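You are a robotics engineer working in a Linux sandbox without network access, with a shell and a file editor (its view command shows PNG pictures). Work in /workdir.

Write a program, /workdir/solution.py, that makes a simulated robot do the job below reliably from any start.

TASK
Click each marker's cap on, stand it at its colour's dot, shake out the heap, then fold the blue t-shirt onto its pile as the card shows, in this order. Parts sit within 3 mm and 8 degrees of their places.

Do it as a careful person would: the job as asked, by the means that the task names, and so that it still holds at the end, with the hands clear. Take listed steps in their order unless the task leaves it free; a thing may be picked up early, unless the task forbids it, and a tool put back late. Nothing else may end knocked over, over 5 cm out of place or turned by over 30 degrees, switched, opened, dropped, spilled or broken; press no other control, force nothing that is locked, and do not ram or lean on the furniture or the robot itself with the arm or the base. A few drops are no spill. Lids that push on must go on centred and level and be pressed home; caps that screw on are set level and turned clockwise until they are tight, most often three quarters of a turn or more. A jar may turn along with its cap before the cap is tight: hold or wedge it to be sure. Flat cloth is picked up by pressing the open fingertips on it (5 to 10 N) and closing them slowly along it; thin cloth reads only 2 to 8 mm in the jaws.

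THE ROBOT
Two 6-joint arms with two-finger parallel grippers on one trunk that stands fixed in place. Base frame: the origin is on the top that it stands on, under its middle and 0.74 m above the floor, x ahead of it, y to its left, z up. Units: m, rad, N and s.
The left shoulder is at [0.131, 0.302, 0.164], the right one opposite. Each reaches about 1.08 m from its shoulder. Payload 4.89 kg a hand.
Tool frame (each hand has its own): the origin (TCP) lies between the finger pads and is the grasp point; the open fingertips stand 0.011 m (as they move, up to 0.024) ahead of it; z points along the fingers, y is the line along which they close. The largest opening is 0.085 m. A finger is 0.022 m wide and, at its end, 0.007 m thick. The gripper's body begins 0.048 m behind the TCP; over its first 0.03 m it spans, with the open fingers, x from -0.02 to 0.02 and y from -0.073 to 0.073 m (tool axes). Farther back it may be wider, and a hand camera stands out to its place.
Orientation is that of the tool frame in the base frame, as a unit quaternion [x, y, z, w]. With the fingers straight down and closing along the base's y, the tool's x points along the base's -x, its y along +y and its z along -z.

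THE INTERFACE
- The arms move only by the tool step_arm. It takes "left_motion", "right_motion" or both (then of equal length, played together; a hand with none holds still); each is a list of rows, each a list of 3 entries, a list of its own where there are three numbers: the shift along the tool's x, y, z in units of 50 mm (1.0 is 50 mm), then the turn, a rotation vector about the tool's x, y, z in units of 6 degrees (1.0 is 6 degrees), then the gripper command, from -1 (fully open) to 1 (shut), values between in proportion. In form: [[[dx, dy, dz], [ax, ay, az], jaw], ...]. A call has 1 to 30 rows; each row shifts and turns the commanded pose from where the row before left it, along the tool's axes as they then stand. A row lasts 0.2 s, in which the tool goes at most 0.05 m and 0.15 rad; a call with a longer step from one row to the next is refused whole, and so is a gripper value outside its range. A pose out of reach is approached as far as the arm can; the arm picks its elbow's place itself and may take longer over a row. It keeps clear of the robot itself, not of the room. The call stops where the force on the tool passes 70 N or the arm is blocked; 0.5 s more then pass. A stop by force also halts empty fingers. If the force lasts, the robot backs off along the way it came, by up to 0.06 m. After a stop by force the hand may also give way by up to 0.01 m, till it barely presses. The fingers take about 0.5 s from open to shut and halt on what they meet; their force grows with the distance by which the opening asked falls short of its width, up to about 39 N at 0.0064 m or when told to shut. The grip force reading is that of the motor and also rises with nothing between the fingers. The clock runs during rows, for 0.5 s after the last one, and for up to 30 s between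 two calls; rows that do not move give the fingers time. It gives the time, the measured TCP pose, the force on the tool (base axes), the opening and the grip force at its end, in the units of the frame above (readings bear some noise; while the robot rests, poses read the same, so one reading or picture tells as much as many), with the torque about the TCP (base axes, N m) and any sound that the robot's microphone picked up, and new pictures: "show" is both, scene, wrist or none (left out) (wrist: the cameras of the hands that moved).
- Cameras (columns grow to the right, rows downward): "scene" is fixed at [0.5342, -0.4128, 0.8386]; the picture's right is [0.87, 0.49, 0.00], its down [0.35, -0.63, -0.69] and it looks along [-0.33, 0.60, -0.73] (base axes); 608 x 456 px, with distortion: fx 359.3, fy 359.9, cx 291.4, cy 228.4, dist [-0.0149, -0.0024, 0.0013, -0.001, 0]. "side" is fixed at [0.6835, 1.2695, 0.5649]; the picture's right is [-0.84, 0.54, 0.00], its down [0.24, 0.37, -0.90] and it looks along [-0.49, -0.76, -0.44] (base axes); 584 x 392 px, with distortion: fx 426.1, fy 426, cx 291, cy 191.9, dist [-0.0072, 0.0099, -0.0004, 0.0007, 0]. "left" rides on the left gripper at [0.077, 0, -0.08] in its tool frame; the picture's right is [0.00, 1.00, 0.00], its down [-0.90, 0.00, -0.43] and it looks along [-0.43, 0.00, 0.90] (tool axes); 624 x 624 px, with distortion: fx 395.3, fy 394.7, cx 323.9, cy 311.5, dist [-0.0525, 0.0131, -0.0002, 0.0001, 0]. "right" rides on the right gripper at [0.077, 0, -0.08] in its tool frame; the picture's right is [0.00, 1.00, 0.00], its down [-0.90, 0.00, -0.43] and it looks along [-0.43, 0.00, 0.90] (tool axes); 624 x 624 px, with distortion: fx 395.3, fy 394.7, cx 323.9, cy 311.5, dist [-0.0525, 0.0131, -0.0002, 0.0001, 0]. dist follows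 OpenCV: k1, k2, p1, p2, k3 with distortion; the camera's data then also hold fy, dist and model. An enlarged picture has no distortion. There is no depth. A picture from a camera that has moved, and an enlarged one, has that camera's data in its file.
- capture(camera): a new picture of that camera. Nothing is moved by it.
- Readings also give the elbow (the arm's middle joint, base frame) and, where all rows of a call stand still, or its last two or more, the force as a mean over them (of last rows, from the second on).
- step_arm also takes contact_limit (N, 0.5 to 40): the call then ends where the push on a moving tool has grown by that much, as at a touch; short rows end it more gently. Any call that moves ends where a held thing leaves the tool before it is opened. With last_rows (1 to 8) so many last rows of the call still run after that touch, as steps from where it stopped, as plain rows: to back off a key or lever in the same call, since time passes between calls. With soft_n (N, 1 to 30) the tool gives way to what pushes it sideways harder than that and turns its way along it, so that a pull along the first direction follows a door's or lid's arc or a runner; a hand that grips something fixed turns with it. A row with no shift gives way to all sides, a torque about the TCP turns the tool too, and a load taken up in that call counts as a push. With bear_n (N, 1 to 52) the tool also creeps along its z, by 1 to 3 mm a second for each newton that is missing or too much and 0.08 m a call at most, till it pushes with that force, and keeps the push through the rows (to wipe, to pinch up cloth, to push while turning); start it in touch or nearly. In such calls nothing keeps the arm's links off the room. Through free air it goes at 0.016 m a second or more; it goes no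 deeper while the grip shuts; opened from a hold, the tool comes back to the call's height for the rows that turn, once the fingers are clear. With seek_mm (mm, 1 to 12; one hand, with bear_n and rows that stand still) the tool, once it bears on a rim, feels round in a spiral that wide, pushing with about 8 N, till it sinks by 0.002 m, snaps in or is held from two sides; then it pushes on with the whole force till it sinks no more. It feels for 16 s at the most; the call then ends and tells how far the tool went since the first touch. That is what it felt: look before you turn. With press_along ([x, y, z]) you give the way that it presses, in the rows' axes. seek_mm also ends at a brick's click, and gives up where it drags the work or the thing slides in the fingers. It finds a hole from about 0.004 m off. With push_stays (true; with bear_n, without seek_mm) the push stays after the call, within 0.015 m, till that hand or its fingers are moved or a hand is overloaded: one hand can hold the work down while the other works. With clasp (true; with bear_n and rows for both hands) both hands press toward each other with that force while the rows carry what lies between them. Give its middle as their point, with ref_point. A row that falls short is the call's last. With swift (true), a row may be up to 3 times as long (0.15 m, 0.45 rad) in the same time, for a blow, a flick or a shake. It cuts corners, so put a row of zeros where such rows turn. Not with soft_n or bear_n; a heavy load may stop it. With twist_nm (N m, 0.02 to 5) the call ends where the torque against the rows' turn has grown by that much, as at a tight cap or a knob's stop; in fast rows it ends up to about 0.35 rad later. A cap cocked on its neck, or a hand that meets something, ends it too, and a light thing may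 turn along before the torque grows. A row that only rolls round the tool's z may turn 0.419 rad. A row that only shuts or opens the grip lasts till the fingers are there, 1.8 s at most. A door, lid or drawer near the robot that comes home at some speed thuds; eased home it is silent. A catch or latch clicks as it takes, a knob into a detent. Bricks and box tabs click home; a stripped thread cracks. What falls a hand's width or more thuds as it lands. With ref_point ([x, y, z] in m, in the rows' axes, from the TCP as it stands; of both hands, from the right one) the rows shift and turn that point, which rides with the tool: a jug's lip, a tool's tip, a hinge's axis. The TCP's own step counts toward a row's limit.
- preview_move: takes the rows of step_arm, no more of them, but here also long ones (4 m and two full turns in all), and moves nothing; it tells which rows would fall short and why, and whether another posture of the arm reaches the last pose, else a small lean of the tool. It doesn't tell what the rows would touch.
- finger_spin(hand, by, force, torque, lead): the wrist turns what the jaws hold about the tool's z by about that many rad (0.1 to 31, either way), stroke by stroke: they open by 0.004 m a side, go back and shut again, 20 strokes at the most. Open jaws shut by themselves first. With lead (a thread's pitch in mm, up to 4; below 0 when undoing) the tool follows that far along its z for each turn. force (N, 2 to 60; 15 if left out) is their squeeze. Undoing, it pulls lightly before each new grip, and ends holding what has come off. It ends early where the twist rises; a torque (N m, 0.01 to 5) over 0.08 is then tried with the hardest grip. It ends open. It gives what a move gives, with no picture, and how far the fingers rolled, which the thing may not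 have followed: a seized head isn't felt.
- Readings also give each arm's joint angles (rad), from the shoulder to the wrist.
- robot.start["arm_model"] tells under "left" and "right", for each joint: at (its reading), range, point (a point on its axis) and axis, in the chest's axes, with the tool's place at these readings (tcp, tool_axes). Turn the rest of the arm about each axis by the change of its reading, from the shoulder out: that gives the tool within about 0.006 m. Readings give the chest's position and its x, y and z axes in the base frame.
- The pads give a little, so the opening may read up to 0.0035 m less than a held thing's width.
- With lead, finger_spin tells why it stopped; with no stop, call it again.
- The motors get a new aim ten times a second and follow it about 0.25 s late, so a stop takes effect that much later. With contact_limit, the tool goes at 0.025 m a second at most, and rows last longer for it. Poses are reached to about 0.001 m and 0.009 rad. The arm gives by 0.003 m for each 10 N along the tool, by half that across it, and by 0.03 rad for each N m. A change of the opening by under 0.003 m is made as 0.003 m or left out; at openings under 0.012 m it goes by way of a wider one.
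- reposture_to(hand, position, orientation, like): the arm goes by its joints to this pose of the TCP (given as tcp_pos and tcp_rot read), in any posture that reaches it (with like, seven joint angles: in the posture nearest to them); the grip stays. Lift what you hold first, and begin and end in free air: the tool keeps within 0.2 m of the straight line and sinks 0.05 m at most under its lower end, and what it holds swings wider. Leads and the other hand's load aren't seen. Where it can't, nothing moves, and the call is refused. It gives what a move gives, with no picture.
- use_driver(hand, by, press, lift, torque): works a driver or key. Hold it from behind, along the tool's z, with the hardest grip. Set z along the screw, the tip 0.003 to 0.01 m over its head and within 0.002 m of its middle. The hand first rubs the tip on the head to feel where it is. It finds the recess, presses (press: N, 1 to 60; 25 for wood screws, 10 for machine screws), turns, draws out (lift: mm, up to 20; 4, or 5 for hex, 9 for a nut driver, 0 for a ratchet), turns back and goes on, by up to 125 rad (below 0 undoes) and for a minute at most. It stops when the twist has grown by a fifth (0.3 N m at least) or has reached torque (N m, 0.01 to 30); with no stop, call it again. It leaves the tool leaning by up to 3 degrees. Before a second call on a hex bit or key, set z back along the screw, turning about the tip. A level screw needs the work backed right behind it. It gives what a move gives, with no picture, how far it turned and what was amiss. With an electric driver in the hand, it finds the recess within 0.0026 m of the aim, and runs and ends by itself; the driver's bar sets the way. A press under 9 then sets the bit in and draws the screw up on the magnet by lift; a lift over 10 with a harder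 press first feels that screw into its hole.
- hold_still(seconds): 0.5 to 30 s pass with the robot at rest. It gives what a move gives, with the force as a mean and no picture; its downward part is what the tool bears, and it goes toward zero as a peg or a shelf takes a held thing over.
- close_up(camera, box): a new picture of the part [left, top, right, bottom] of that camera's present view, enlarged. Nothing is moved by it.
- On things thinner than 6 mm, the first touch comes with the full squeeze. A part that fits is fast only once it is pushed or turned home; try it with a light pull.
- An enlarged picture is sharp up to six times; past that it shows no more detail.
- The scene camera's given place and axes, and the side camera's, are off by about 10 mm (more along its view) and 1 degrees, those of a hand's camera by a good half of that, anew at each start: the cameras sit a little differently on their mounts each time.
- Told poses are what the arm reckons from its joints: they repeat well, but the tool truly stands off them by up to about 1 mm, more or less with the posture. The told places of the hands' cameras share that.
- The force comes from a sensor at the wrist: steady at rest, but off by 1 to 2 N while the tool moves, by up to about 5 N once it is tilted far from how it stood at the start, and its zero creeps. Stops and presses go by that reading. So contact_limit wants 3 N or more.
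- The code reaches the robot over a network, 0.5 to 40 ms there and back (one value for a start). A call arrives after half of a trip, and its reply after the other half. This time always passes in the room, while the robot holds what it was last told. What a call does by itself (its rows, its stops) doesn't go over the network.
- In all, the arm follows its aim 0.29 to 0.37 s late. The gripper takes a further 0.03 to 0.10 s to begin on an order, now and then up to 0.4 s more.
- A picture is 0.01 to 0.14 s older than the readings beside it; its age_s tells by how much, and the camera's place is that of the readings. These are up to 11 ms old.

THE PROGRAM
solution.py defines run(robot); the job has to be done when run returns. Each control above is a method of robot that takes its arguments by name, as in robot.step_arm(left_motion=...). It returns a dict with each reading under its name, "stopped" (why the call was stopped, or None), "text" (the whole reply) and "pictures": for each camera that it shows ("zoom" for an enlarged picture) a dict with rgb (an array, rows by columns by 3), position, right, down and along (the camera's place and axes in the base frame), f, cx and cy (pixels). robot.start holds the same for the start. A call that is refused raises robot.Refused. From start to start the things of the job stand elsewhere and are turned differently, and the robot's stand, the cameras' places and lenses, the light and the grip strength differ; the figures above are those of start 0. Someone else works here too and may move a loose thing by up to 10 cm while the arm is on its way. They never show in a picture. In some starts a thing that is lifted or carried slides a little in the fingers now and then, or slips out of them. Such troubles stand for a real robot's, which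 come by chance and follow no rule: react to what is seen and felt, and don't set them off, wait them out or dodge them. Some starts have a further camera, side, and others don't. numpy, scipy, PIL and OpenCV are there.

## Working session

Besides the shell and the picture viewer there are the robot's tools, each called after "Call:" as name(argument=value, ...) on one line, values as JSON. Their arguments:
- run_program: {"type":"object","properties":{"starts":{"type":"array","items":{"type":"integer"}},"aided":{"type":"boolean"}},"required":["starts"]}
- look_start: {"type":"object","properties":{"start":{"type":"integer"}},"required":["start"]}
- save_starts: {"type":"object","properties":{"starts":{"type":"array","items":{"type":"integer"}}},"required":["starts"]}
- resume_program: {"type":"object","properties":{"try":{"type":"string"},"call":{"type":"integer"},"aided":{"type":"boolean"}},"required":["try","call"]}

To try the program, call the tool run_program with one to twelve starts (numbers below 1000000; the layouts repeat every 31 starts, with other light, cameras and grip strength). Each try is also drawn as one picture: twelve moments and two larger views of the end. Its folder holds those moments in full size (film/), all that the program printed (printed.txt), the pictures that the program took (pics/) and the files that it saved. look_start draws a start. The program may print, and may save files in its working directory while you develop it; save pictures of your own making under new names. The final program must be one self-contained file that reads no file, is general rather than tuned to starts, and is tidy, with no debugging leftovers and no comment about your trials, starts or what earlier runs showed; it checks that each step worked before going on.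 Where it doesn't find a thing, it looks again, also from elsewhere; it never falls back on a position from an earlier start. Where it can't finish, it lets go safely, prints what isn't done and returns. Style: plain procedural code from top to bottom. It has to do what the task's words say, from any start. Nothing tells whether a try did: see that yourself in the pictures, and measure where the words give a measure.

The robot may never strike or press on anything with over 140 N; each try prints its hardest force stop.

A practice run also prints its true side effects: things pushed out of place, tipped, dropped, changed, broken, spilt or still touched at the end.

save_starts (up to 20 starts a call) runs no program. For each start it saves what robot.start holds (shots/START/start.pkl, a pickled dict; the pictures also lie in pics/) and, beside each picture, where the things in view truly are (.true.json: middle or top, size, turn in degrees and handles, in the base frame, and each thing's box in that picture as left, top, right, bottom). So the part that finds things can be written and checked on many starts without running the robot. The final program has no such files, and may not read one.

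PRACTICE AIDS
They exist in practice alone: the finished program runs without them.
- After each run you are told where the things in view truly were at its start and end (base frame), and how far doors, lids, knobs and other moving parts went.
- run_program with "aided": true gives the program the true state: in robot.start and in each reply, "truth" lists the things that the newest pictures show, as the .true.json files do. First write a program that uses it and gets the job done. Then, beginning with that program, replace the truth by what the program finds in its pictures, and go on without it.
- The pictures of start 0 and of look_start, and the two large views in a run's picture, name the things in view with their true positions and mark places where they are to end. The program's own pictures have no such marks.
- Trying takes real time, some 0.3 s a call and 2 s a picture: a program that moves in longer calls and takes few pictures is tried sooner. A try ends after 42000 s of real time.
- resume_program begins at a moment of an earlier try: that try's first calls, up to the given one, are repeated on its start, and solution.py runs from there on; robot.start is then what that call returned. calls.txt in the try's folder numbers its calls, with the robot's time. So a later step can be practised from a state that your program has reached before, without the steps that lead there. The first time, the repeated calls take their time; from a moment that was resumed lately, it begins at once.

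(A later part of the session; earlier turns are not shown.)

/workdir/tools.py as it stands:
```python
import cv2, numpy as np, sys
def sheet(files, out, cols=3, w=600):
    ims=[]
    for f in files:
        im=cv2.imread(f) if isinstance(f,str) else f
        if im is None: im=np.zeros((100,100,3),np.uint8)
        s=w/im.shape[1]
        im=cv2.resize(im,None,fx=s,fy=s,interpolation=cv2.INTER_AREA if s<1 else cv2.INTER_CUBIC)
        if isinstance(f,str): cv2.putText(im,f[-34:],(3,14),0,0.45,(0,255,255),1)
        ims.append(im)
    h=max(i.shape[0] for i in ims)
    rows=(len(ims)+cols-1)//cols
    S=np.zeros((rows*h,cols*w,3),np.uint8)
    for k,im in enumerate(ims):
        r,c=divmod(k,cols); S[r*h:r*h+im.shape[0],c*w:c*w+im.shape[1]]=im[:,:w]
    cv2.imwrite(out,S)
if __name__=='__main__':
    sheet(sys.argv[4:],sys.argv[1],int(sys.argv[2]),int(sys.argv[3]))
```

View /workdir/tmp/a.png

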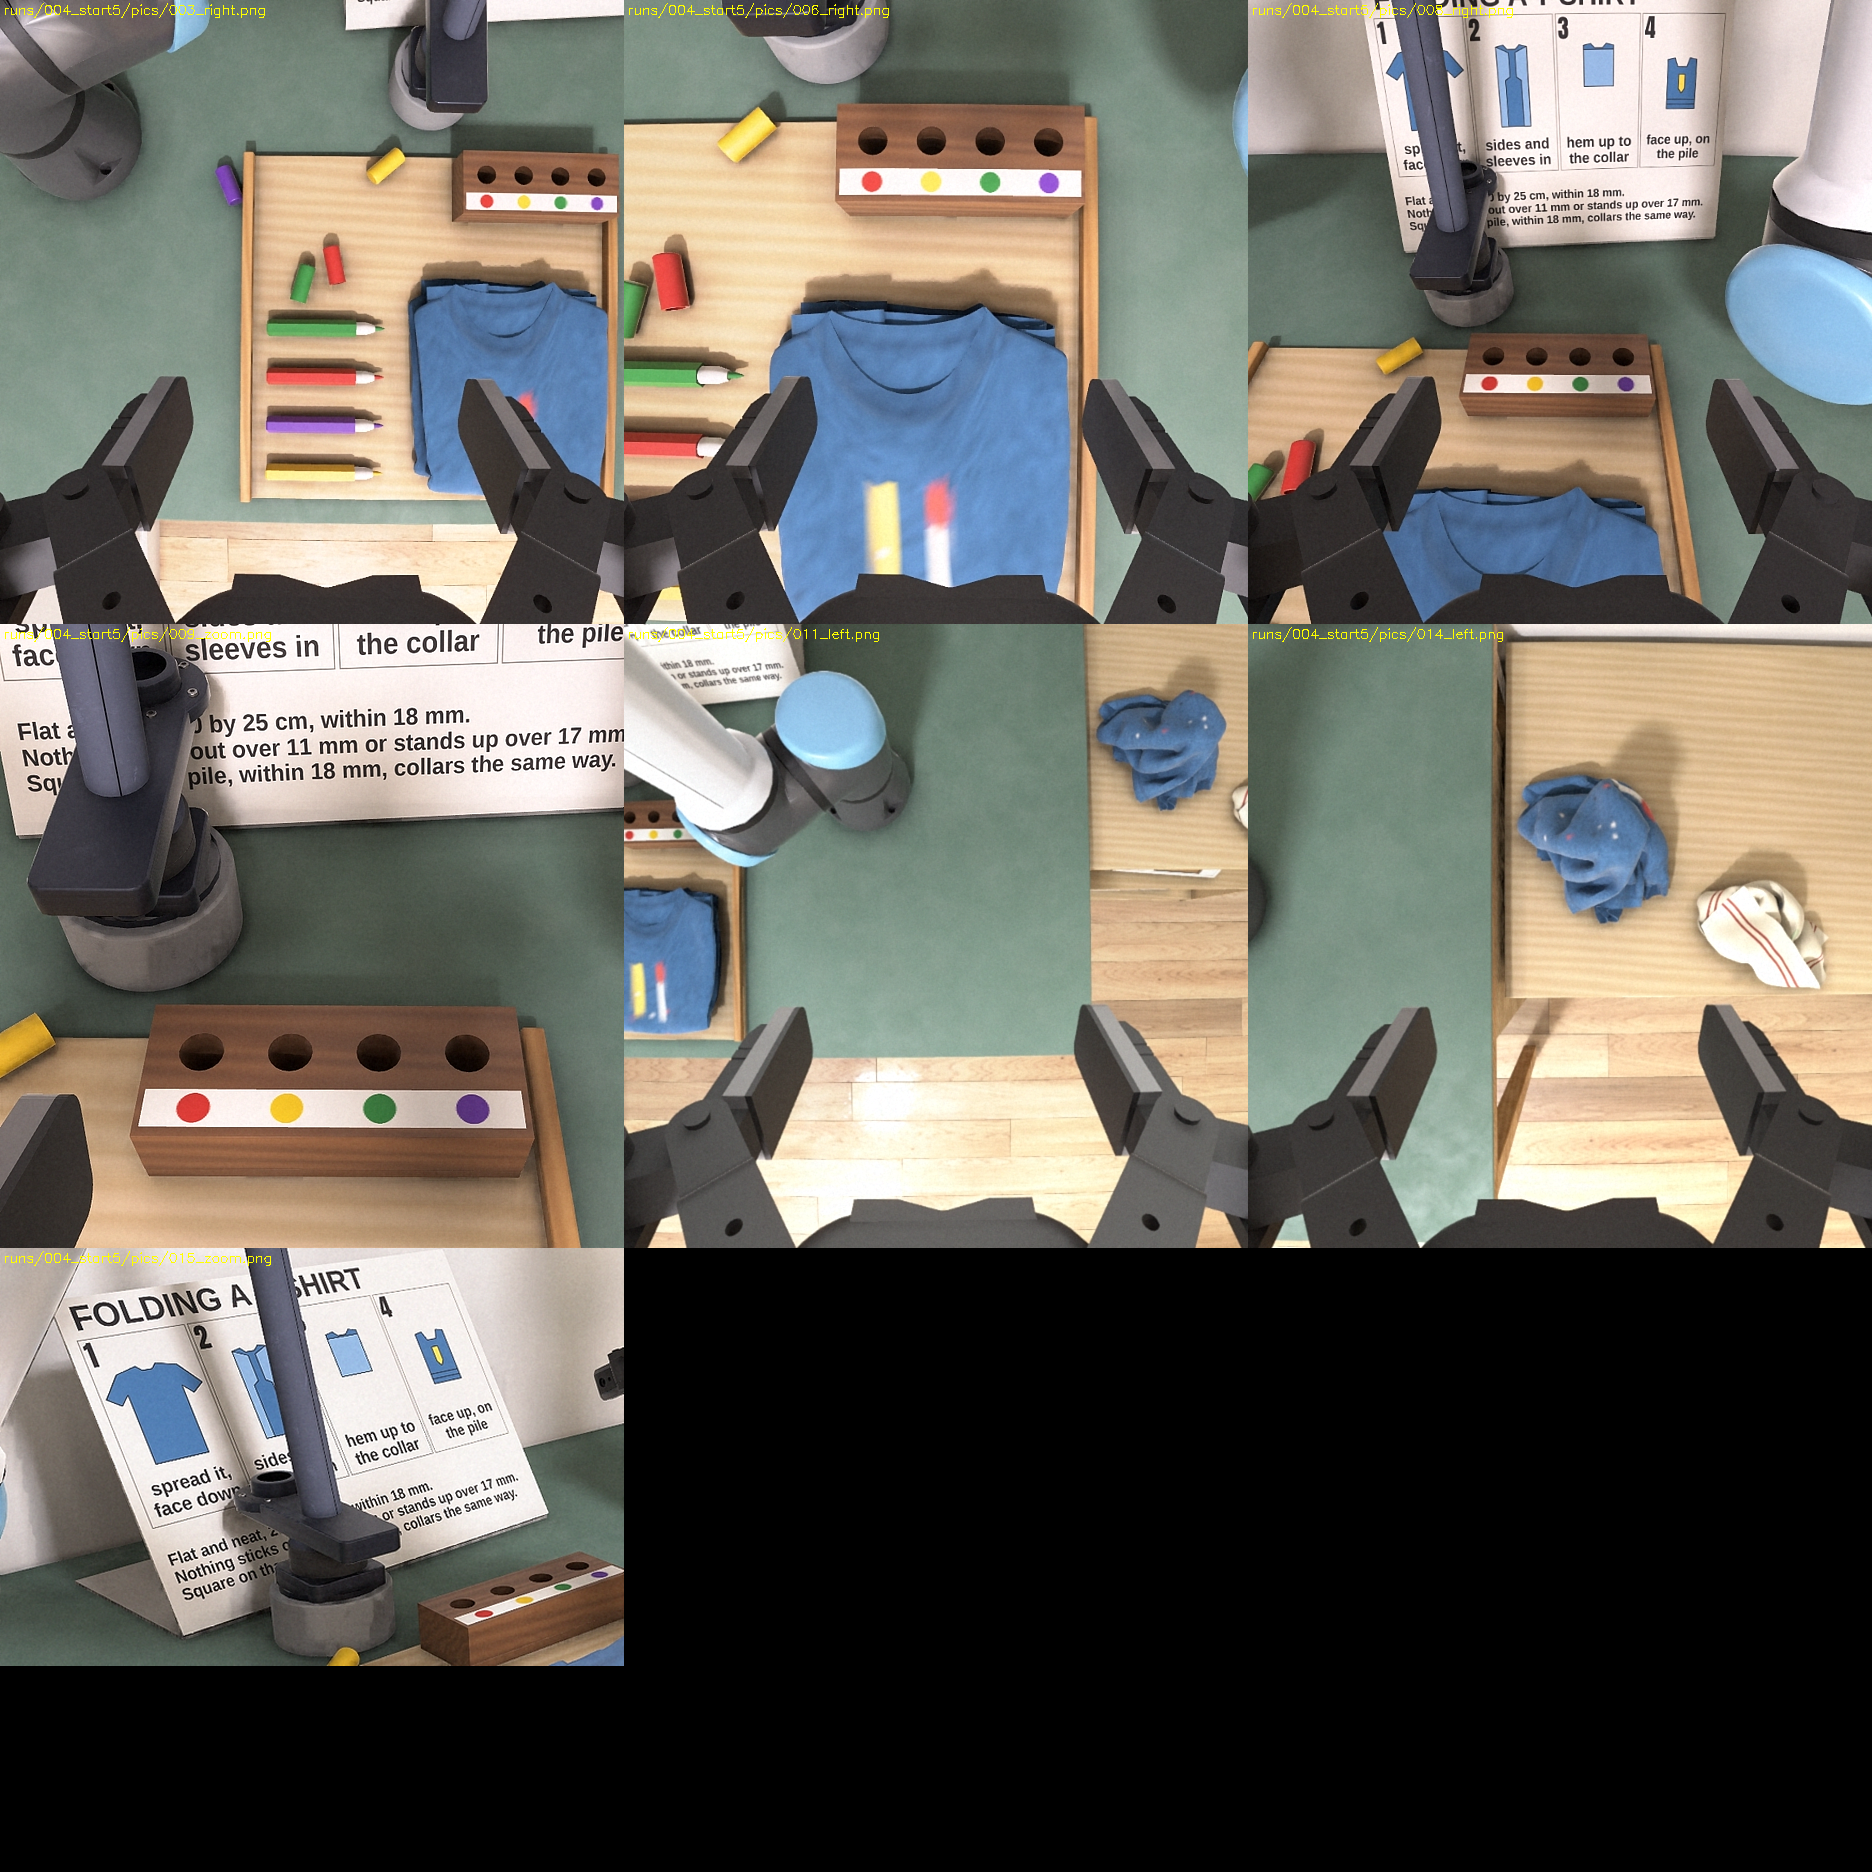

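```bash
cd /workdir; cat > src/base.py <<'EOF'
import math
import numpy as np
import cv2
from scipy.spatial.transform import Rotation as Rot

HANDS = ("left", "right")
X, Y, Z = np.eye(3)
S = {}


def unit(v):
    v = np.asarray(v, float)
    return v / max(np.linalg.norm(v), 1e-12)


def vec(x, y, z):
    return np.array([x, y, z], float)


def spin(axis, angle):
    return Rot.from_rotvec(unit(axis) * angle).as_matrix()


def frame(z, y):
    z = unit(z)
    y = np.asarray(y, float)
    y = unit(y - z * (y @ z))
    return np.column_stack([np.cross(y, z), y, z])


def down(yaw=0.0):
    return frame(-Z, [-math.sin(yaw), math.cos(yaw), 0])


def begin(robot):
    S.update(robot=robot, last=robot.start, jaw={h: -1.0 for h in HANDS})


def call(name, **kw):
    reply = getattr(S["robot"], name)(**kw)
    if "left_tcp_pos" in reply:
        S["last"] = reply
    return reply


def pose(hand):
    r = S["last"]
    return np.array(r[hand + "_tcp_pos"], float), Rot.from_quat(r[hand + "_tcp_rot"]).as_matrix()


def jaw_of(width):
    return float(np.clip(1 - 2 * width / 0.085, -1, 1))


def line(a, b, n):
    (p, R), (q, Q) = a, b
    w = Rot.from_matrix(R.T @ Q).as_rotvec()
    return [(p + (q - p) * k / n, R @ Rot.from_rotvec(w * k / n).as_matrix()) for k in range(1, n + 1)]


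def rows_between(a, b, step, turn):
    return int(max(1, math.ceil(np.linalg.norm(b[0] - a[0]) / step), math.ceil(Rot.from_matrix(a[1].T @ b[1]).magnitude() / turn)))


def play(paths, **kw):
    count = max(len(p) for p in paths.values())
    rows = {}
    for hand, path in paths.items():
        path = list(path) + [path[-1]] * (count - len(path))
        p, R = pose(hand)
        rows[hand] = []
        for q, Q, *width in path:
            if width:
                S["jaw"][hand] = jaw_of(width[0])
            rows[hand].append([(R.T @ (q - p) / 0.05).tolist(), (Rot.from_matrix(R.T @ Q).as_rotvec() / math.radians(6)).tolist(), S["jaw"][hand]])
            p, R = q, Q
    for i in range(0, count, 30):
        reply = call("step_arm", **{h + "_motion": r[i:i + 30] for h, r in rows.items()}, **kw)
        if reply["stopped"]:
            print("stopped:", reply["stopped"])
            break
    return reply


def go(step=0.045, turn=0.14, **kw):
    goals = {h: kw.pop(h) for h in HANDS if h in kw}
    goals = {h: (np.array(g[0], float), g[1]) for h, g in goals.items()}
    n = max(rows_between(pose(h), g, step, turn) for h, g in goals.items())
    return play({h: line(pose(h), g, n) for h, g in goals.items()}, **kw)


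def grip(hand, width, n=1):
    p, R = pose(hand)
    now = S["last"][hand + "_gripper_width"]
    return play({hand: [(p, R, now + (width - now) * k / n) for k in range(1, n + 1)]})
EOF
cat > src/dbg.py <<'EOF'

import time as _time
_T0 = _time.time()


def say(tag=""):
    r = S["last"]
    print(f"[{tag}] t={r['time']} wall={_time.time() - _T0:.0f}", *[f"\n   {h[0]} {r[h + '_tcp_pos']} F{r[h + '_contact_force']} w{r[h + '_gripper_width']} g{r[h + '_grip_force']} q{r[h + '_joint angles']}" for h in HANDS], flush=True)


def shot(*cams):
    for c in cams:
        r = S["robot"].capture(camera=c)
        for t in r.get("truth") or []:
            if t["name"] == "blue t-shirt":
                print("   truth", c, {k: t[k] for k in ("own_corners", "neck", "lies_open", "top_z") if k in t})
    return r
EOF
cat > src/x2.py <<'EOF'

def run(robot):
    begin(robot)
    t = [t for t in robot.start["truth"] if t["name"] == "blue t-shirt"][0]
    c = np.array(t["centre"])
    go(left=([0.3, 0.85, 0.35], down(0)), right=([0.4, -0.3, 0.35], down(0))); say("a")
    go(left=([c[0], c[1], 0.2], down(0))); say("b")
    go(left=([c[0], c[1], 0.03], down(0)), step=0.02); say("c")
    grip("left", 0, 4); say("d")
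    go(left=([c[0], c[1], 0.4], down(0)), step=0.03); say("e")
    shot("side")
    go(left=([0.40, 0.75, 0.55], down(0)), step=0.03); say("f")
    go(left=([0.50, 0.50, 0.62], down(0)), step=0.03); say("g")
    call("hold_still", seconds=2); say("h")
    shot("side", "scene", "left")
    go(right=([0.45, -0.05, 0.40], frame([0, 1, 0], [1, 0, 0])))
    say("i")
    shot("right")
EOF
cat src/base.py src/dbg.py src/x2.py > solution.py
```

```text
(no output)
```

Call:
run_program(starts=[3], aided=true)

```text
start 3: the program ran to its end; ended at 30 s after 14 calls; force stops 0; side effects: class tee is still touched; picture: runs/005_start3/film.png
truly, at the start (base frame, m): red marker middle [0.39, -0.071, 0.017], turned 105.0 degrees; yellow marker middle [0.5, -0.071, 0.017], turned 105.0 degrees; green marker middle [0.335, -0.071, 0.017], turned 105.0 degrees; purple marker middle [0.445, -0.071, 0.017], turned 105.0 degrees; red marker cap middle [0.29, -0.063, 0.019], turned -131.0 degrees; yellow marker cap middle [0.179, 0.037, 0.019], turned 109.0 degrees; green marker cap middle [0.26, -0.102, 0.03], turned -90.0 degrees; purple marker cap middle [0.242, -0.14, 0.019], turned -8.0 degrees; blue t-shirt middle [0.071, 1.006, -0.005], its own corners (two of the hem, then the upper outer ends) [[0.058, 0.926, -0.038], [0.048, 1.004, -0.039], [0.171, 1.011, -0.039], [-0.008, 0.954, -0.037]], the middle of its top edge [0.133, 1.092, -0.038], 17% lying open; folded blue t-shirt middle [0.4, 0.131, 0.04], turned 91.0 degrees; folded blue t-shirt middle [0.392, 0.126, 0.019], turned 89.0 degrees; class board middle [0.335, 0.048, 0.011], turned 90.0 degrees; marker block middle [0.177, 0.158, 0.029], turned 90.0 degrees
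truly, at the end (base frame, m): red marker middle [0.39, -0.071, 0.017], turned 105.0 degrees; yellow marker middle [0.5, -0.071, 0.017], turned 105.0 degrees; green marker middle [0.335, -0.071, 0.017], turned 105.0 degrees; purple marker middle [0.445, -0.071, 0.017], turned 105.0 degrees; red marker cap middle [0.29, -0.063, 0.019], turned -131.0 degrees; yellow marker cap middle [0.179, 0.037, 0.019], turned 109.0 degrees; green marker cap middle [0.26, -0.102, 0.03], turned -90.0 degrees; purple marker cap middle [0.242, -0.14, 0.019], turned -8.0 degrees; blue t-shirt middle [0.5, 0.496, 0.52], its own corners (two of the hem, then the upper outer ends) [[0.513, 0.457, 0.435], [0.476, 0.504, 0.5], [0.573, 0.544, 0.429], [0.477, 0.438, 0.362]], the middle of its top edge [0.459, 0.545, 0.41], 12% lying open; folded blue t-shirt middle [0.4, 0.131, 0.04], turned 91.0 degrees; class board middle [0.335, 0.048, 0.011], turned 90.0 degrees; folded blue t-shirt middle [0.392, 0.126, 0.019], turned 89.0 degrees
] F[0.0, 0.1, 0.2] w0.0853 g0.1 q[-0.044, -0.377, 0.0, 1.864, 1.487, 1.569, -0.044]
[d] t=14.6 wall=78 
   l [0.0704, 1.0071, 0.0302] F[-0.4, 0.4, 1.9] w0.0116 g37.8 q[-1.784, 0.463, 0.0, 1.878, 2.34, 1.569, -1.784] 
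   r [0.3996, -0.3004, 0.3499] F[0.2, -0.1, 0.3] w0.0853 g0.1 q[-0.044, -0.377, 0.0, 1.864, 1.487, 1.569, -0.042]
[e] t=17.9 wall=125 
   l [0.073, 1.0047, 0.399] F[-0.2, 0.0, -0.9] w0.0116 g38.4 q[-1.78, 0.194, 0.0, 1.225, 1.419, 1.569, -1.78] 
   r [0.3996, -0.3004, 0.3498] F[0.1, 0.3, 0.1] w0.0853 g0.2 q[-0.044, -0.377, 0.0, 1.864, 1.487, 1.569, -0.042]
   truth side {'own_corners': [[0.086, 0.961, 0.215], [0.049, 1.009, 0.28], [0.147, 1.047, 0.209], [0.047, 0.941, 0.142]], 'neck': [0.032, 1.05, 0.19], 'lies_open': 0.12, 'top_z': 0.42}
[f] t=21.5 wall=172 
   l [0.4013, 0.7507, 0.5493] F[0.0, 0.3, -0.3] w0.0116 g38.3 q[-1.054, 0.054, 0.0, 0.972, 1.019, 1.573, -1.054] 
   r [0.3996, -0.3006, 0.3498] F[0.1, -0.2, -0.1] w0.0853 g0.0 q[-0.044, -0.377, 0.0, 1.864, 1.487, 1.569, -0.042]
[g] t=24.2 wall=207 
   l [0.5002, 0.4998, 0.6191] F[-0.3, 0.2, 0.2] w0.0116 g37.9 q[-0.483, 0.113, 0.0, 0.679, 0.791, 1.573, -0.48] 
   r [0.3996, -0.3004, 0.3499] F[0.2, 0.1, 0.6] w0.0853 g0.1 q[-0.044, -0.377, 0.0, 1.864, 1.487, 1.569, -0.042]
[h] t=26.7 wall=238 
   l [0.5002, 0.5002, 0.6191] F[-0.4, 0.4, 0.0] w0.0116 g37.9 q[-0.483, 0.113, 0.0, 0.679, 0.791, 1.573, -0.482] 
   r [0.3996, -0.3004, 0.3498] F[0.5, 0.1, 0.0] w0.0853 g0.1 q[-0.044, -0.377, 0.0, 1.864, 1.487, 1.569, -0.044]
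   truth side {'own_corners': [[0.513, 0.457, 0.435], [0.476, 0.504, 0.5], [0.573, 0.544, 0.429], [0.477, 0.437, 0.362]], 'neck': [0.459, 0.545, 0.41], 'lies_open': 0.12, 'top_z': 0.64}
   truth scene {'own_corners': [[0.513, 0.457, 0.435], [0.476, 0.504, 0.5], [0.573, 0.544, 0.429], [0.476, 0.437, 0.362]], 'neck': [0.459, 0.545, 0.41], 'lies_open': 0.12, 'top_z': 0.64}
   truth left {'own_corners': [[0.513, 0.457, 0.435], [0.476, 0.504, 0.5], [0.573, 0.544, 0.429], [0.476, 0.437, 0.362]], 'neck': [0.459, 0.545, 0.41], 'lies_open': 0.12, 'top_z': 0.64}
[i] t=30.4 wall=284 
   l [0.5002, 0.5001, 0.6191] F[-0.1, 0.4, -0.1] w0.0116 g38.1 q[-0.483, 0.113, 0.0, 0.679, 0.791, 1.573, -0.482] 
   r [0.4495, -0.0499, 0.3999] F[1.1, 5.9, -1.2] w0.0853 g0.1 q[-0.014, -0.068, 0.0, 1.88, 0.609, 0.016, 0.37]
   truth right {'own_corners': [[0.513, 0.457, 0.435], [0.476, 0.504, 0.5], [0.573, 0.544, 0.429], [0.477, 0.438, 0.362]], 'neck': [0.459, 0.545, 0.41], 'lies_open': 0.12, 'top_z': 0.64}
```

```bash
cd /workdir; R=$(ls -d runs/* | tail -1); python3 tools.py tmp/a.png 3 600 $(ls $R/pics/*.png | grep -v /000_)
```

```text
(no output)
```

View /workdir/tmp/a.png

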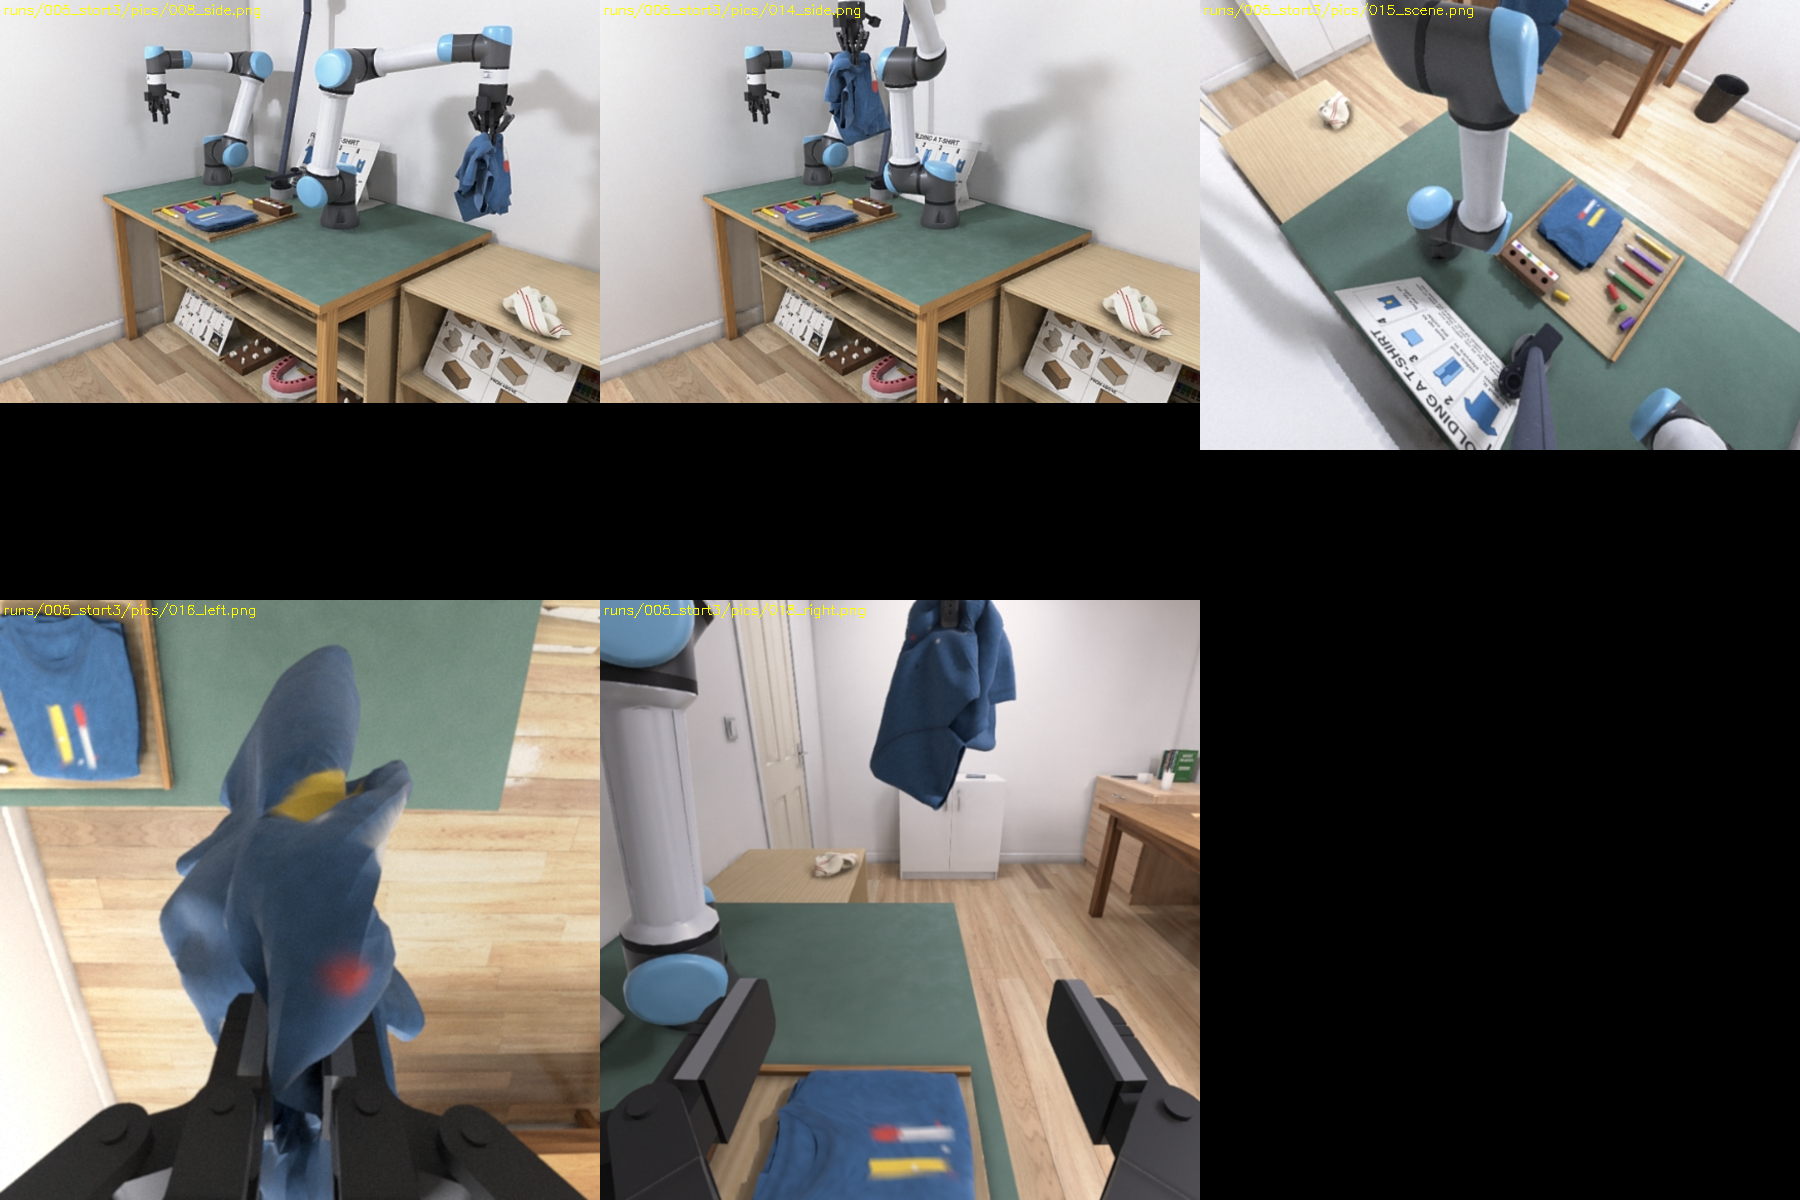

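```bash
cd /workdir; grep wall runs/005_start3/printed.txt; cat runs/005_start3/calls.txt | tr '\n' ';'; cat runs/005_start3/printed.txt | head -12
```

```text
[a] t=2.5 wall=1 
[b] t=4.7 wall=3 
[c] t=7.2 wall=10 
[d] t=14.6 wall=78 
[e] t=17.9 wall=125 
[f] t=21.5 wall=172 
[g] t=24.2 wall=207 
[h] t=26.7 wall=238 
[i] t=30.4 wall=284 
1 2.5 s step_arm;2 4.7 s step_arm;3 7.2 s step_arm;4 14.6 s step_arm;5 17.9 s step_arm;6 17.9 s capture;7 21.5 s step_arm;8 24.2 s step_arm;9 26.7 s hold_still;10 26.7 s capture;11 26.7 s capture;12 26.7 s capture;13 30.4 s step_arm;14 30.4 s capture;[a] t=2.5 wall=1 
   l [0.2995, 0.8501, 0.3504] F[-0.3, 0.0, 0.7] w0.0853 g0.0 q[-1.339, -0.042, 0.0, 1.602, 1.559, 1.571, -1.34] 
   r [0.4006, -0.3002, 0.3499] F[0.2, 0.4, -0.1] w0.0853 g0.1 q[-0.045, -0.375, 0.0, 1.862, 1.487, 1.566, -0.045]
[b] t=4.7 wall=3 
   l [0.0706, 1.0056, 0.1999] F[-0.2, 0.0, 0.9] w0.0853 g0.0 q[-1.784, 0.243, 0.0, 1.679, 1.92, 1.569, -1.785] 
   r [0.3996, -0.3003, 0.3499] F[0.3, 0.5, 0.1] w0.0853 g0.0 q[-0.044, -0.377, 0.0, 1.864, 1.487, 1.569, -0.044]
[c] t=7.2 wall=10 
   l [0.0705, 1.0072, 0.0306] F[0.0, 0.2, 1.2] w0.0853 g0.2 q[-1.784, 0.461, 0.0, 1.876, 2.337, 1.571, -1.784] 
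   r [0.3996, -0.3004, 0.3499] F[0.0, 0.1, 0.2] w0.0853 g0.1 q[-0.044, -0.377, 0.0, 1.864, 1.487, 1.569, -0.044]
[d] t=14.6 wall=78 
   l [0.0704, 1.0071, 0.0302] F[-0.4, 0.4, 1.9] w0.0116 g37.8 q[-1.784, 0.463, 0.0, 1.878, 2.34, 1.569, -1.784] 
   r [0.3996, -0.3004, 0.3499] F[0.2, -0.1, 0.3] w0.0853 g0.1 q[-0.044, -0.377, 0.0, 1.864, 1.487, 1.569, -0.042]
```

```bash
cd /workdir; cat > src/kin.py <<'EOF'


def joints(hand):
    return np.array(S["last"][hand + "_joint angles"], float)


def forward(hand, q):
    """The tool's place and axes, and each joint's point and axis, at the joint angles q."""
    model = S["robot"].start["arm_model"][hand]
    R, t = np.eye(3), np.zeros(3)
    points, axes = np.zeros((7, 3)), np.zeros((7, 3))
    for i in range(7):
        points[i] = R @ model["point"][i] + t
        axes[i] = R @ model["axis"][i]
        if i != 2:
            T = rodrigues(axes[i] * (q[i] - model["at"][i]))
            R, t = T @ R, T @ (t - points[i]) + points[i]
    chest = np.array(S["robot"].start["chest position"])
    return R @ model["tcp"] + t + chest, R @ np.array(model["tool_axes"]).T, points + chest, axes


def rodrigues(w):
    return cv2.Rodrigues(np.asarray(w, float))[0]


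def inverse(hand, p, R, q):
    """The joint angles near q that bring the tool to this pose, or None."""
    q = np.array(q, float)
    low, high = np.array(S["robot"].start["arm_model"][hand]["range"]).T
    for _ in range(30):
        tip, axes_now, points, axes = forward(hand, q)
        miss = np.r_[p - tip, 0.3 * cv2.Rodrigues(R @ axes_now.T)[0].ravel()]
        if np.linalg.norm(miss) < 5e-4:
            return q if np.all((q >= low) & (q <= high)) else None
        J = np.hstack([np.cross(axes, tip - points), 0.3 * axes]).T
        change = J.T @ np.linalg.solve(J @ J.T + 1e-5 * np.eye(6), miss)
        q += change * min(1.0, 0.4 / np.abs(change).max())
    return None
EOF
cat > fake.py <<'EOF'
import pickle, numpy as np
class Fake:
    def __init__(s,n=0): s.start=pickle.load(open(f'shots/{n}/start.pkl','rb'))
EOF
cat > t1.py <<'EOF'
exec(open('src/base.py').read()); exec(open('src/kin.py').read())
from fake import Fake
np.set_printoptions(precision=3,suppress=True,linewidth=200)
begin(Fake(3))
for h,q in (("right",[-0.014, -0.068, 0.0, 1.88, 0.609, 0.016, 0.37]),("left",[-1.784, 0.463, 0.0, 1.878, 2.34, 1.569, -1.784]),("right",[0,0,0,0,0,0,0]),("left",[0,0,0,0,0,0,0])):
    p,R,P,A=forward(h,q); print(h,p,R[:,2],R[:,1]); print(np.hstack([P,A]))
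EOF
python3 t1.py
```

```text
right [ 0.449 -0.049  0.4  ] [-0.001  1.    -0.006] [ 1.     0.001 -0.002]
[[ 0.06  -0.42   0.164  0.     0.     1.   ]
 [ 0.062 -0.282  0.164  0.014  1.     0.   ]
 [ 0.062 -0.282  0.164  0.     0.     0.   ]
 [ 0.031 -0.412  0.588  0.014  1.    -0.   ]
 [ 0.412 -0.418  0.494 -0.014 -1.    -0.   ]
 [ 0.414 -0.291  0.494 -0.36   0.005  0.933]
 [ 0.449 -0.191  0.401 -0.001  1.    -0.006]]
left [0.07  1.007 0.029] [ 0.002 -0.001 -1.   ] [ 0.     1.    -0.001]
[[ 0.06   0.42   0.164  0.     0.    -1.   ]
 [ 0.195  0.449  0.164 -0.977 -0.212  0.   ]
 [ 0.195  0.449  0.164  0.     0.     0.   ]
 [ 0.027  0.607  0.544 -0.977 -0.212 -0.   ]
 [-0.033  0.882  0.271  0.977  0.212  0.   ]
 [ 0.091  0.909  0.271 -0.212  0.977 -0.001]
 [ 0.07   1.007  0.171 -0.002  0.001  1.   ]]
right [ 0.16  -0.044  0.981] [0. 1. 0.] [-0. -0.  1.]
[[ 0.06  -0.42   0.164  0.     0.     1.   ]
 [ 0.06  -0.282  0.164  0.     1.     0.   ]
 [ 0.06  -0.282  0.164  0.     0.     0.   ]
 [ 0.06  -0.413  0.589  0.     1.    -0.   ]
 [ 0.06  -0.413  0.981 -0.    -1.     0.   ]
 [ 0.06  -0.286  0.981 -1.     0.    -0.   ]
 [ 0.16  -0.186  0.981  0.     1.     0.   ]]
left [0.16  0.044 0.981] [-0. -1.  0.] [-0. -0. -1.]
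[[ 0.06   0.42   0.164  0.     0.    -1.   ]
 [ 0.06   0.282  0.164  0.     1.     0.   ]
 [ 0.06   0.282  0.164  0.     0.     0.   ]
 [ 0.06   0.413  0.589  0.     1.    -0.   ]
 [ 0.06   0.413  0.981 -0.    -1.     0.   ]
 [ 0.06   0.286  0.981  1.    -0.    -0.   ]
 [ 0.16   0.186  0.981  0.     1.    -0.   ]]
```

```bash
cd /workdir; cat > fake.py <<'EOF'
import pickle, json, glob, numpy as np, math
from scipy.spatial.transform import Rotation as Rot
class Fake:
    """kinematic dry run"""
    class Refused(Exception): pass
    def __init__(s,n=0,G=None):
        s.start=pickle.load(open(f'shots/{n}/start.pkl','rb')); s.G=G
        T={}
        for f in glob.glob(f'shots/{n}/pics/*.true.json'):
            for t in json.load(open(f))['things']: T[t['name']+str(t['centre'])]=t
        s.start['truth']=list(T.values())
        s.r=dict(s.start); s.n=0; s.hook=None
    def step_arm(s,left_motion=None,right_motion=None,swift=False,**kw):
        r=dict(s.r); s.n+=1; G=s.G
        for h,rows in (('left',left_motion),('right',right_motion)):
            if not rows: continue
            assert len(rows)<=30
            p=np.array(r[h+'_tcp_pos'],float); R=Rot.from_quat(r[h+'_tcp_rot']).as_matrix(); q=np.array(r[h+'_joint angles'],float)
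            bad=[];big=0
            for k,(d,a,j) in enumerate(rows):
                m=3 if swift else 1
                assert np.linalg.norm(d)<=1.0001*m,(d,)
                assert np.linalg.norm(a)*math.radians(6)<=0.1501*m or (abs(a[0])+abs(a[1])<1e-6 and abs(a[2])*math.radians(6)<0.419),(a,)
                p=p+R@np.array(d)*0.05; R=R@Rot.from_rotvec(np.array(a)*math.radians(6)).as_matrix()
                q2=G['inverse'](h,p,R,q)
                if q2 is None: bad.append(k)
                else: big=max(big,np.abs(q2-q).max()); q=q2
            if bad or big>0.45: print(f'!! call {s.n} {h} unreachable rows {bad} of {len(rows)} jointstep {big:.2f} to',p.round(3),q.round(2))
            r[h+'_tcp_pos']=p.round(4).tolist(); r[h+'_tcp_rot']=Rot.from_matrix(R).as_quat().tolist(); r[h+'_joint angles']=q.round(3).tolist()
            r[h+'_gripper_width']=max(0.004,(1-j)/2*0.085)
            n=len(rows)
        r['time']=round(r['time']+0.2*n+0.5,1); r['stopped']=None; s.r=r
        return r
    def hold_still(s,seconds):
        s.r=dict(s.r); s.r['time']+=seconds; return s.r
    def capture(s,camera):
        return dict(pictures=s.start['pictures'],truth=s.hook(s) if s.hook else s.start['truth'],stopped=None)
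    def close_up(s,camera,box):
        return dict(pictures={'zoom':s.start['pictures'][camera]},stopped=None)
EOF
cat > dry.py <<'EOF'
import sys, numpy as np
from fake import Fake
np.set_printoptions(precision=3,suppress=True,linewidth=200)
G={}
exec(open('solution.py').read(),G)
f=Fake(int(sys.argv[1]) if len(sys.argv)>1 else 0,G)
def hook(s):
    h=max(('left','right'),key=lambda h:(s.r[h+'_gripper_width']<0.02,s.r[h+'_tcp_pos'][2]))
    p=np.array(s.r[h+'_tcp_pos'])
    hook.n+=1
    return [dict(name='blue t-shirt',own_corners=[(p-[0,0,0.28 if hook.n==1 else 0.6]).tolist()]*4,neck=p.tolist())]
hook.n=0
f.hook=hook
G['run'](f)
EOF
cat > src/dbg.py <<'EOF'

import time as _time, os as _os, re as _re
_T0 = _time.time()
_m = _re.search(r"start(\d+)", _os.getcwd())
START = int(_m.group(1)) if _m else 0


def say(tag=""):
    r = S["last"]
    print(f"[{tag}] t={r['time']} wall={_time.time() - _T0:.0f}", *[f"| {h[0]} {np.round(r[h + '_tcp_pos'], 3).tolist()} F{r[h + '_contact_force']} w{r[h + '_gripper_width']:.4f}" for h in HANDS], flush=True)


def shot(*cams):
    out = None
    for c in cams:
        r = S["robot"].capture(camera=c)
        for t in r.get("truth") or []:
            if t["name"] == "blue t-shirt":
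                out = t
    if out:
        print("   truth", {k: out[k] for k in ("own_corners", "neck", "lies_open", "top_z") if k in out})
    return out
EOF
cat > src/x3.py <<'EOF'

def tool(heading, tilt, roll=0.0):
    """Fingers tilted from straight down toward the heading."""
    return spin(Z, heading) @ spin(Y, -tilt) @ down(0) @ spin(Z, roll)


def shake(hand, n=3, a=0.10):
    p, R = pose(hand)
    path = []
    for k in range(n):
        path += [(p - Z * a, R), (p, R)]
    play({hand: path + [(p, R)] * 3}, swift=True)


def shut(hand, width, n=4):
    p, R = pose(hand)
    now = S["last"][hand + "_gripper_width"]
    play({hand: [(p + Z * 0.0005 * k, R, now + (width - now) * min(1, k / (n - 1))) for k in range(1, n + 1)]})


def run(robot):
    begin(robot)
    D = math.radians
    t = [t for t in robot.start["truth"] if t["name"] == "blue t-shirt"][0]
    c = np.array(t["centre"])
    go(left=([0.3, 0.85, 0.35], down(0)), right=([0.45, -0.15, 0.40], tool(D(30), D(40))))
    go(left=([c[0], c[1], 0.2], down(0)), right=([0.45, -0.05, 0.40], tool(D(60), D(80))))
    go(left=([c[0], c[1], 0.05], down(0)), step=0.03); say("c")
    shut("left", 0); say("d")
    a, b, d = (vec(c[0], c[1], 0.45), down(0)), (vec(0.35, 0.75, 0.6), tool(0, D(20))), (vec(0.45, 0.25, 0.72), tool(D(-40), D(60)))
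    play({"left": line(pose("left"), a, 9) + line(a, b, 10) + line(b, d, 11)}); say("e")
    shake("left"); say("shaken")
    t = shot("right", "side")
    low = np.array(min(t["own_corners"], key=lambda p: p[2])) + Z * 0.012
    R = tool(D(60), D(80))
    go(right=(low - R[:, 2] * 0.10, R))
    shot("right")
    go(right=(low + R[:, 2] * 0.0, R), step=0.03)
    shut("right", 0); say("right has")
    shut("left", 0.085)
    go(left=([0.40, 0.55, 0.55], tool(D(-40), D(60))), right=([0.47, 0.12, 0.80], tool(D(60), D(80)))); say("up")
    shake("right"); say("shaken")
    go(left=([0.45, 0.40, 0.30], tool(D(-50), D(65))))
    t = shot("left", "side")
    low = np.array(min(t["own_corners"], key=lambda p: p[2])) + Z * 0.012
    R = tool(D(-50), D(65))
    go(left=(low - R[:, 2] * 0.10, R))
    shot("left")
    go(left=(low, R), step=0.03)
    shut("left", 0); say("left has")
    go(left=([0.55, 0.27, 0.55], tool(D(-40), D(65))), right=([0.55, -0.27, 0.55], tool(D(40), D(65)))); say("stretched")
    shot("side", "scene", "left", "right")
EOF
cat src/base.py src/kin.py src/dbg.py src/x3.py > solution.py; python3 dry.py 0 | cut -c1-170
```

```text
[c] t=5.9 wall=0 | l [0.051, 0.949, 0.05] F[0.0, 0.0, 0.0] w0.0850 | r [0.45, -0.05, 0.4] F[0.0, 0.0, 0.0] w0.0850
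[d] t=7.2 wall=0 | l [0.051, 0.949, 0.052] F[0.0, 0.0, 0.0] w0.0040 | r [0.45, -0.05, 0.4] F[0.0, 0.0, 0.0] w0.0850
[e] t=13.7 wall=0 | l [0.45, 0.25, 0.72] F[0.0, 0.0, 0.0] w0.0040 | r [0.45, -0.05, 0.4] F[0.0, 0.0, 0.0] w0.0850
[shaken] t=16.0 wall=0 | l [0.45, 0.25, 0.72] F[0.0, 0.0, 0.0] w0.0040 | r [0.45, -0.05, 0.4] F[0.0, 0.0, 0.0] w0.0850
   truth {'own_corners': [[0.45, 0.25, 0.12], [0.45, 0.25, 0.12], [0.45, 0.25, 0.12], [0.45, 0.25, 0.12]], 'neck': [0.45, 0.25, 0.72]}
   truth {'own_corners': [[0.45, 0.25, 0.12], [0.45, 0.25, 0.12], [0.45, 0.25, 0.12], [0.45, 0.25, 0.12]], 'neck': [0.45, 0.25, 0.72]}
[right has] t=20.7 wall=0 | l [0.45, 0.25, 0.72] F[0.0, 0.0, 0.0] w0.0040 | r [0.45, 0.25, 0.134] F[0.0, 0.0, 0.0] w0.0040
[up] t=25.7 wall=0 | l [0.4, 0.55, 0.55] F[0.0, 0.0, 0.0] w0.0850 | r [0.47, 0.12, 0.8] F[0.0, 0.0, 0.0] w0.0040
[shaken] t=28.0 wall=0 | l [0.4, 0.55, 0.55] F[0.0, 0.0, 0.0] w0.0850 | r [0.47, 0.12, 0.8] F[0.0, 0.0, 0.0] w0.0040
   truth {'own_corners': [[0.47, 0.12, 0.20000000000000007], [0.47, 0.12, 0.20000000000000007], [0.47, 0.12, 0.20000000000000007], [0.47, 0.12, 0.20000000000000007]], 'ne
!! call 14 left unreachable rows [] of 5 jointstep 0.57 to [0.412 0.189 0.254] [-0.37 -0.58  0.    2.75  2.78  0.54 -0.89]
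   truth {'own_corners': [[0.47, 0.12, 0.20000000000000007], [0.47, 0.12, 0.20000000000000007], [0.47, 0.12, 0.20000000000000007], [0.47, 0.12, 0.20000000000000007]], 'ne
[left has] t=34.0 wall=0 | l [0.47, 0.12, 0.214] F[0.0, 0.0, 0.0] w0.0040 | r [0.47, 0.12, 0.8] F[0.0, 0.0, 0.0] w0.0040
[stretched] t=36.7 wall=0 | l [0.55, 0.27, 0.55] F[0.0, 0.0, 0.0] w0.0040 | r [0.55, -0.27, 0.55] F[0.0, 0.0, 0.0] w0.0040
   truth {'own_corners': [[0.55, 0.27, -0.04999999999999993], [0.55, 0.27, -0.04999999999999993], [0.55, 0.27, -0.04999999999999993], [0.55, 0.27, -0.04999999999999993]],
```

```bash
cd /workdir; sed -i 's/\[0.47, 0.12, 0.80\], tool(D(60), D(80))/[0.47, 0.0, 0.82], tool(D(55), D(80))/; s/\[0.45, 0.40, 0.30\], tool(D(-50), D(65))/[0.42, 0.22, 0.35], tool(D(-45), D(55))/; s/R = tool(D(-50), D(65))/R = tool(D(-45), D(55))/' src/x3.py; cat src/base.py src/kin.py src/dbg.py src/x3.py > solution.py; python3 dry.py 0 | grep '!!'
```

```text
(no output)
```

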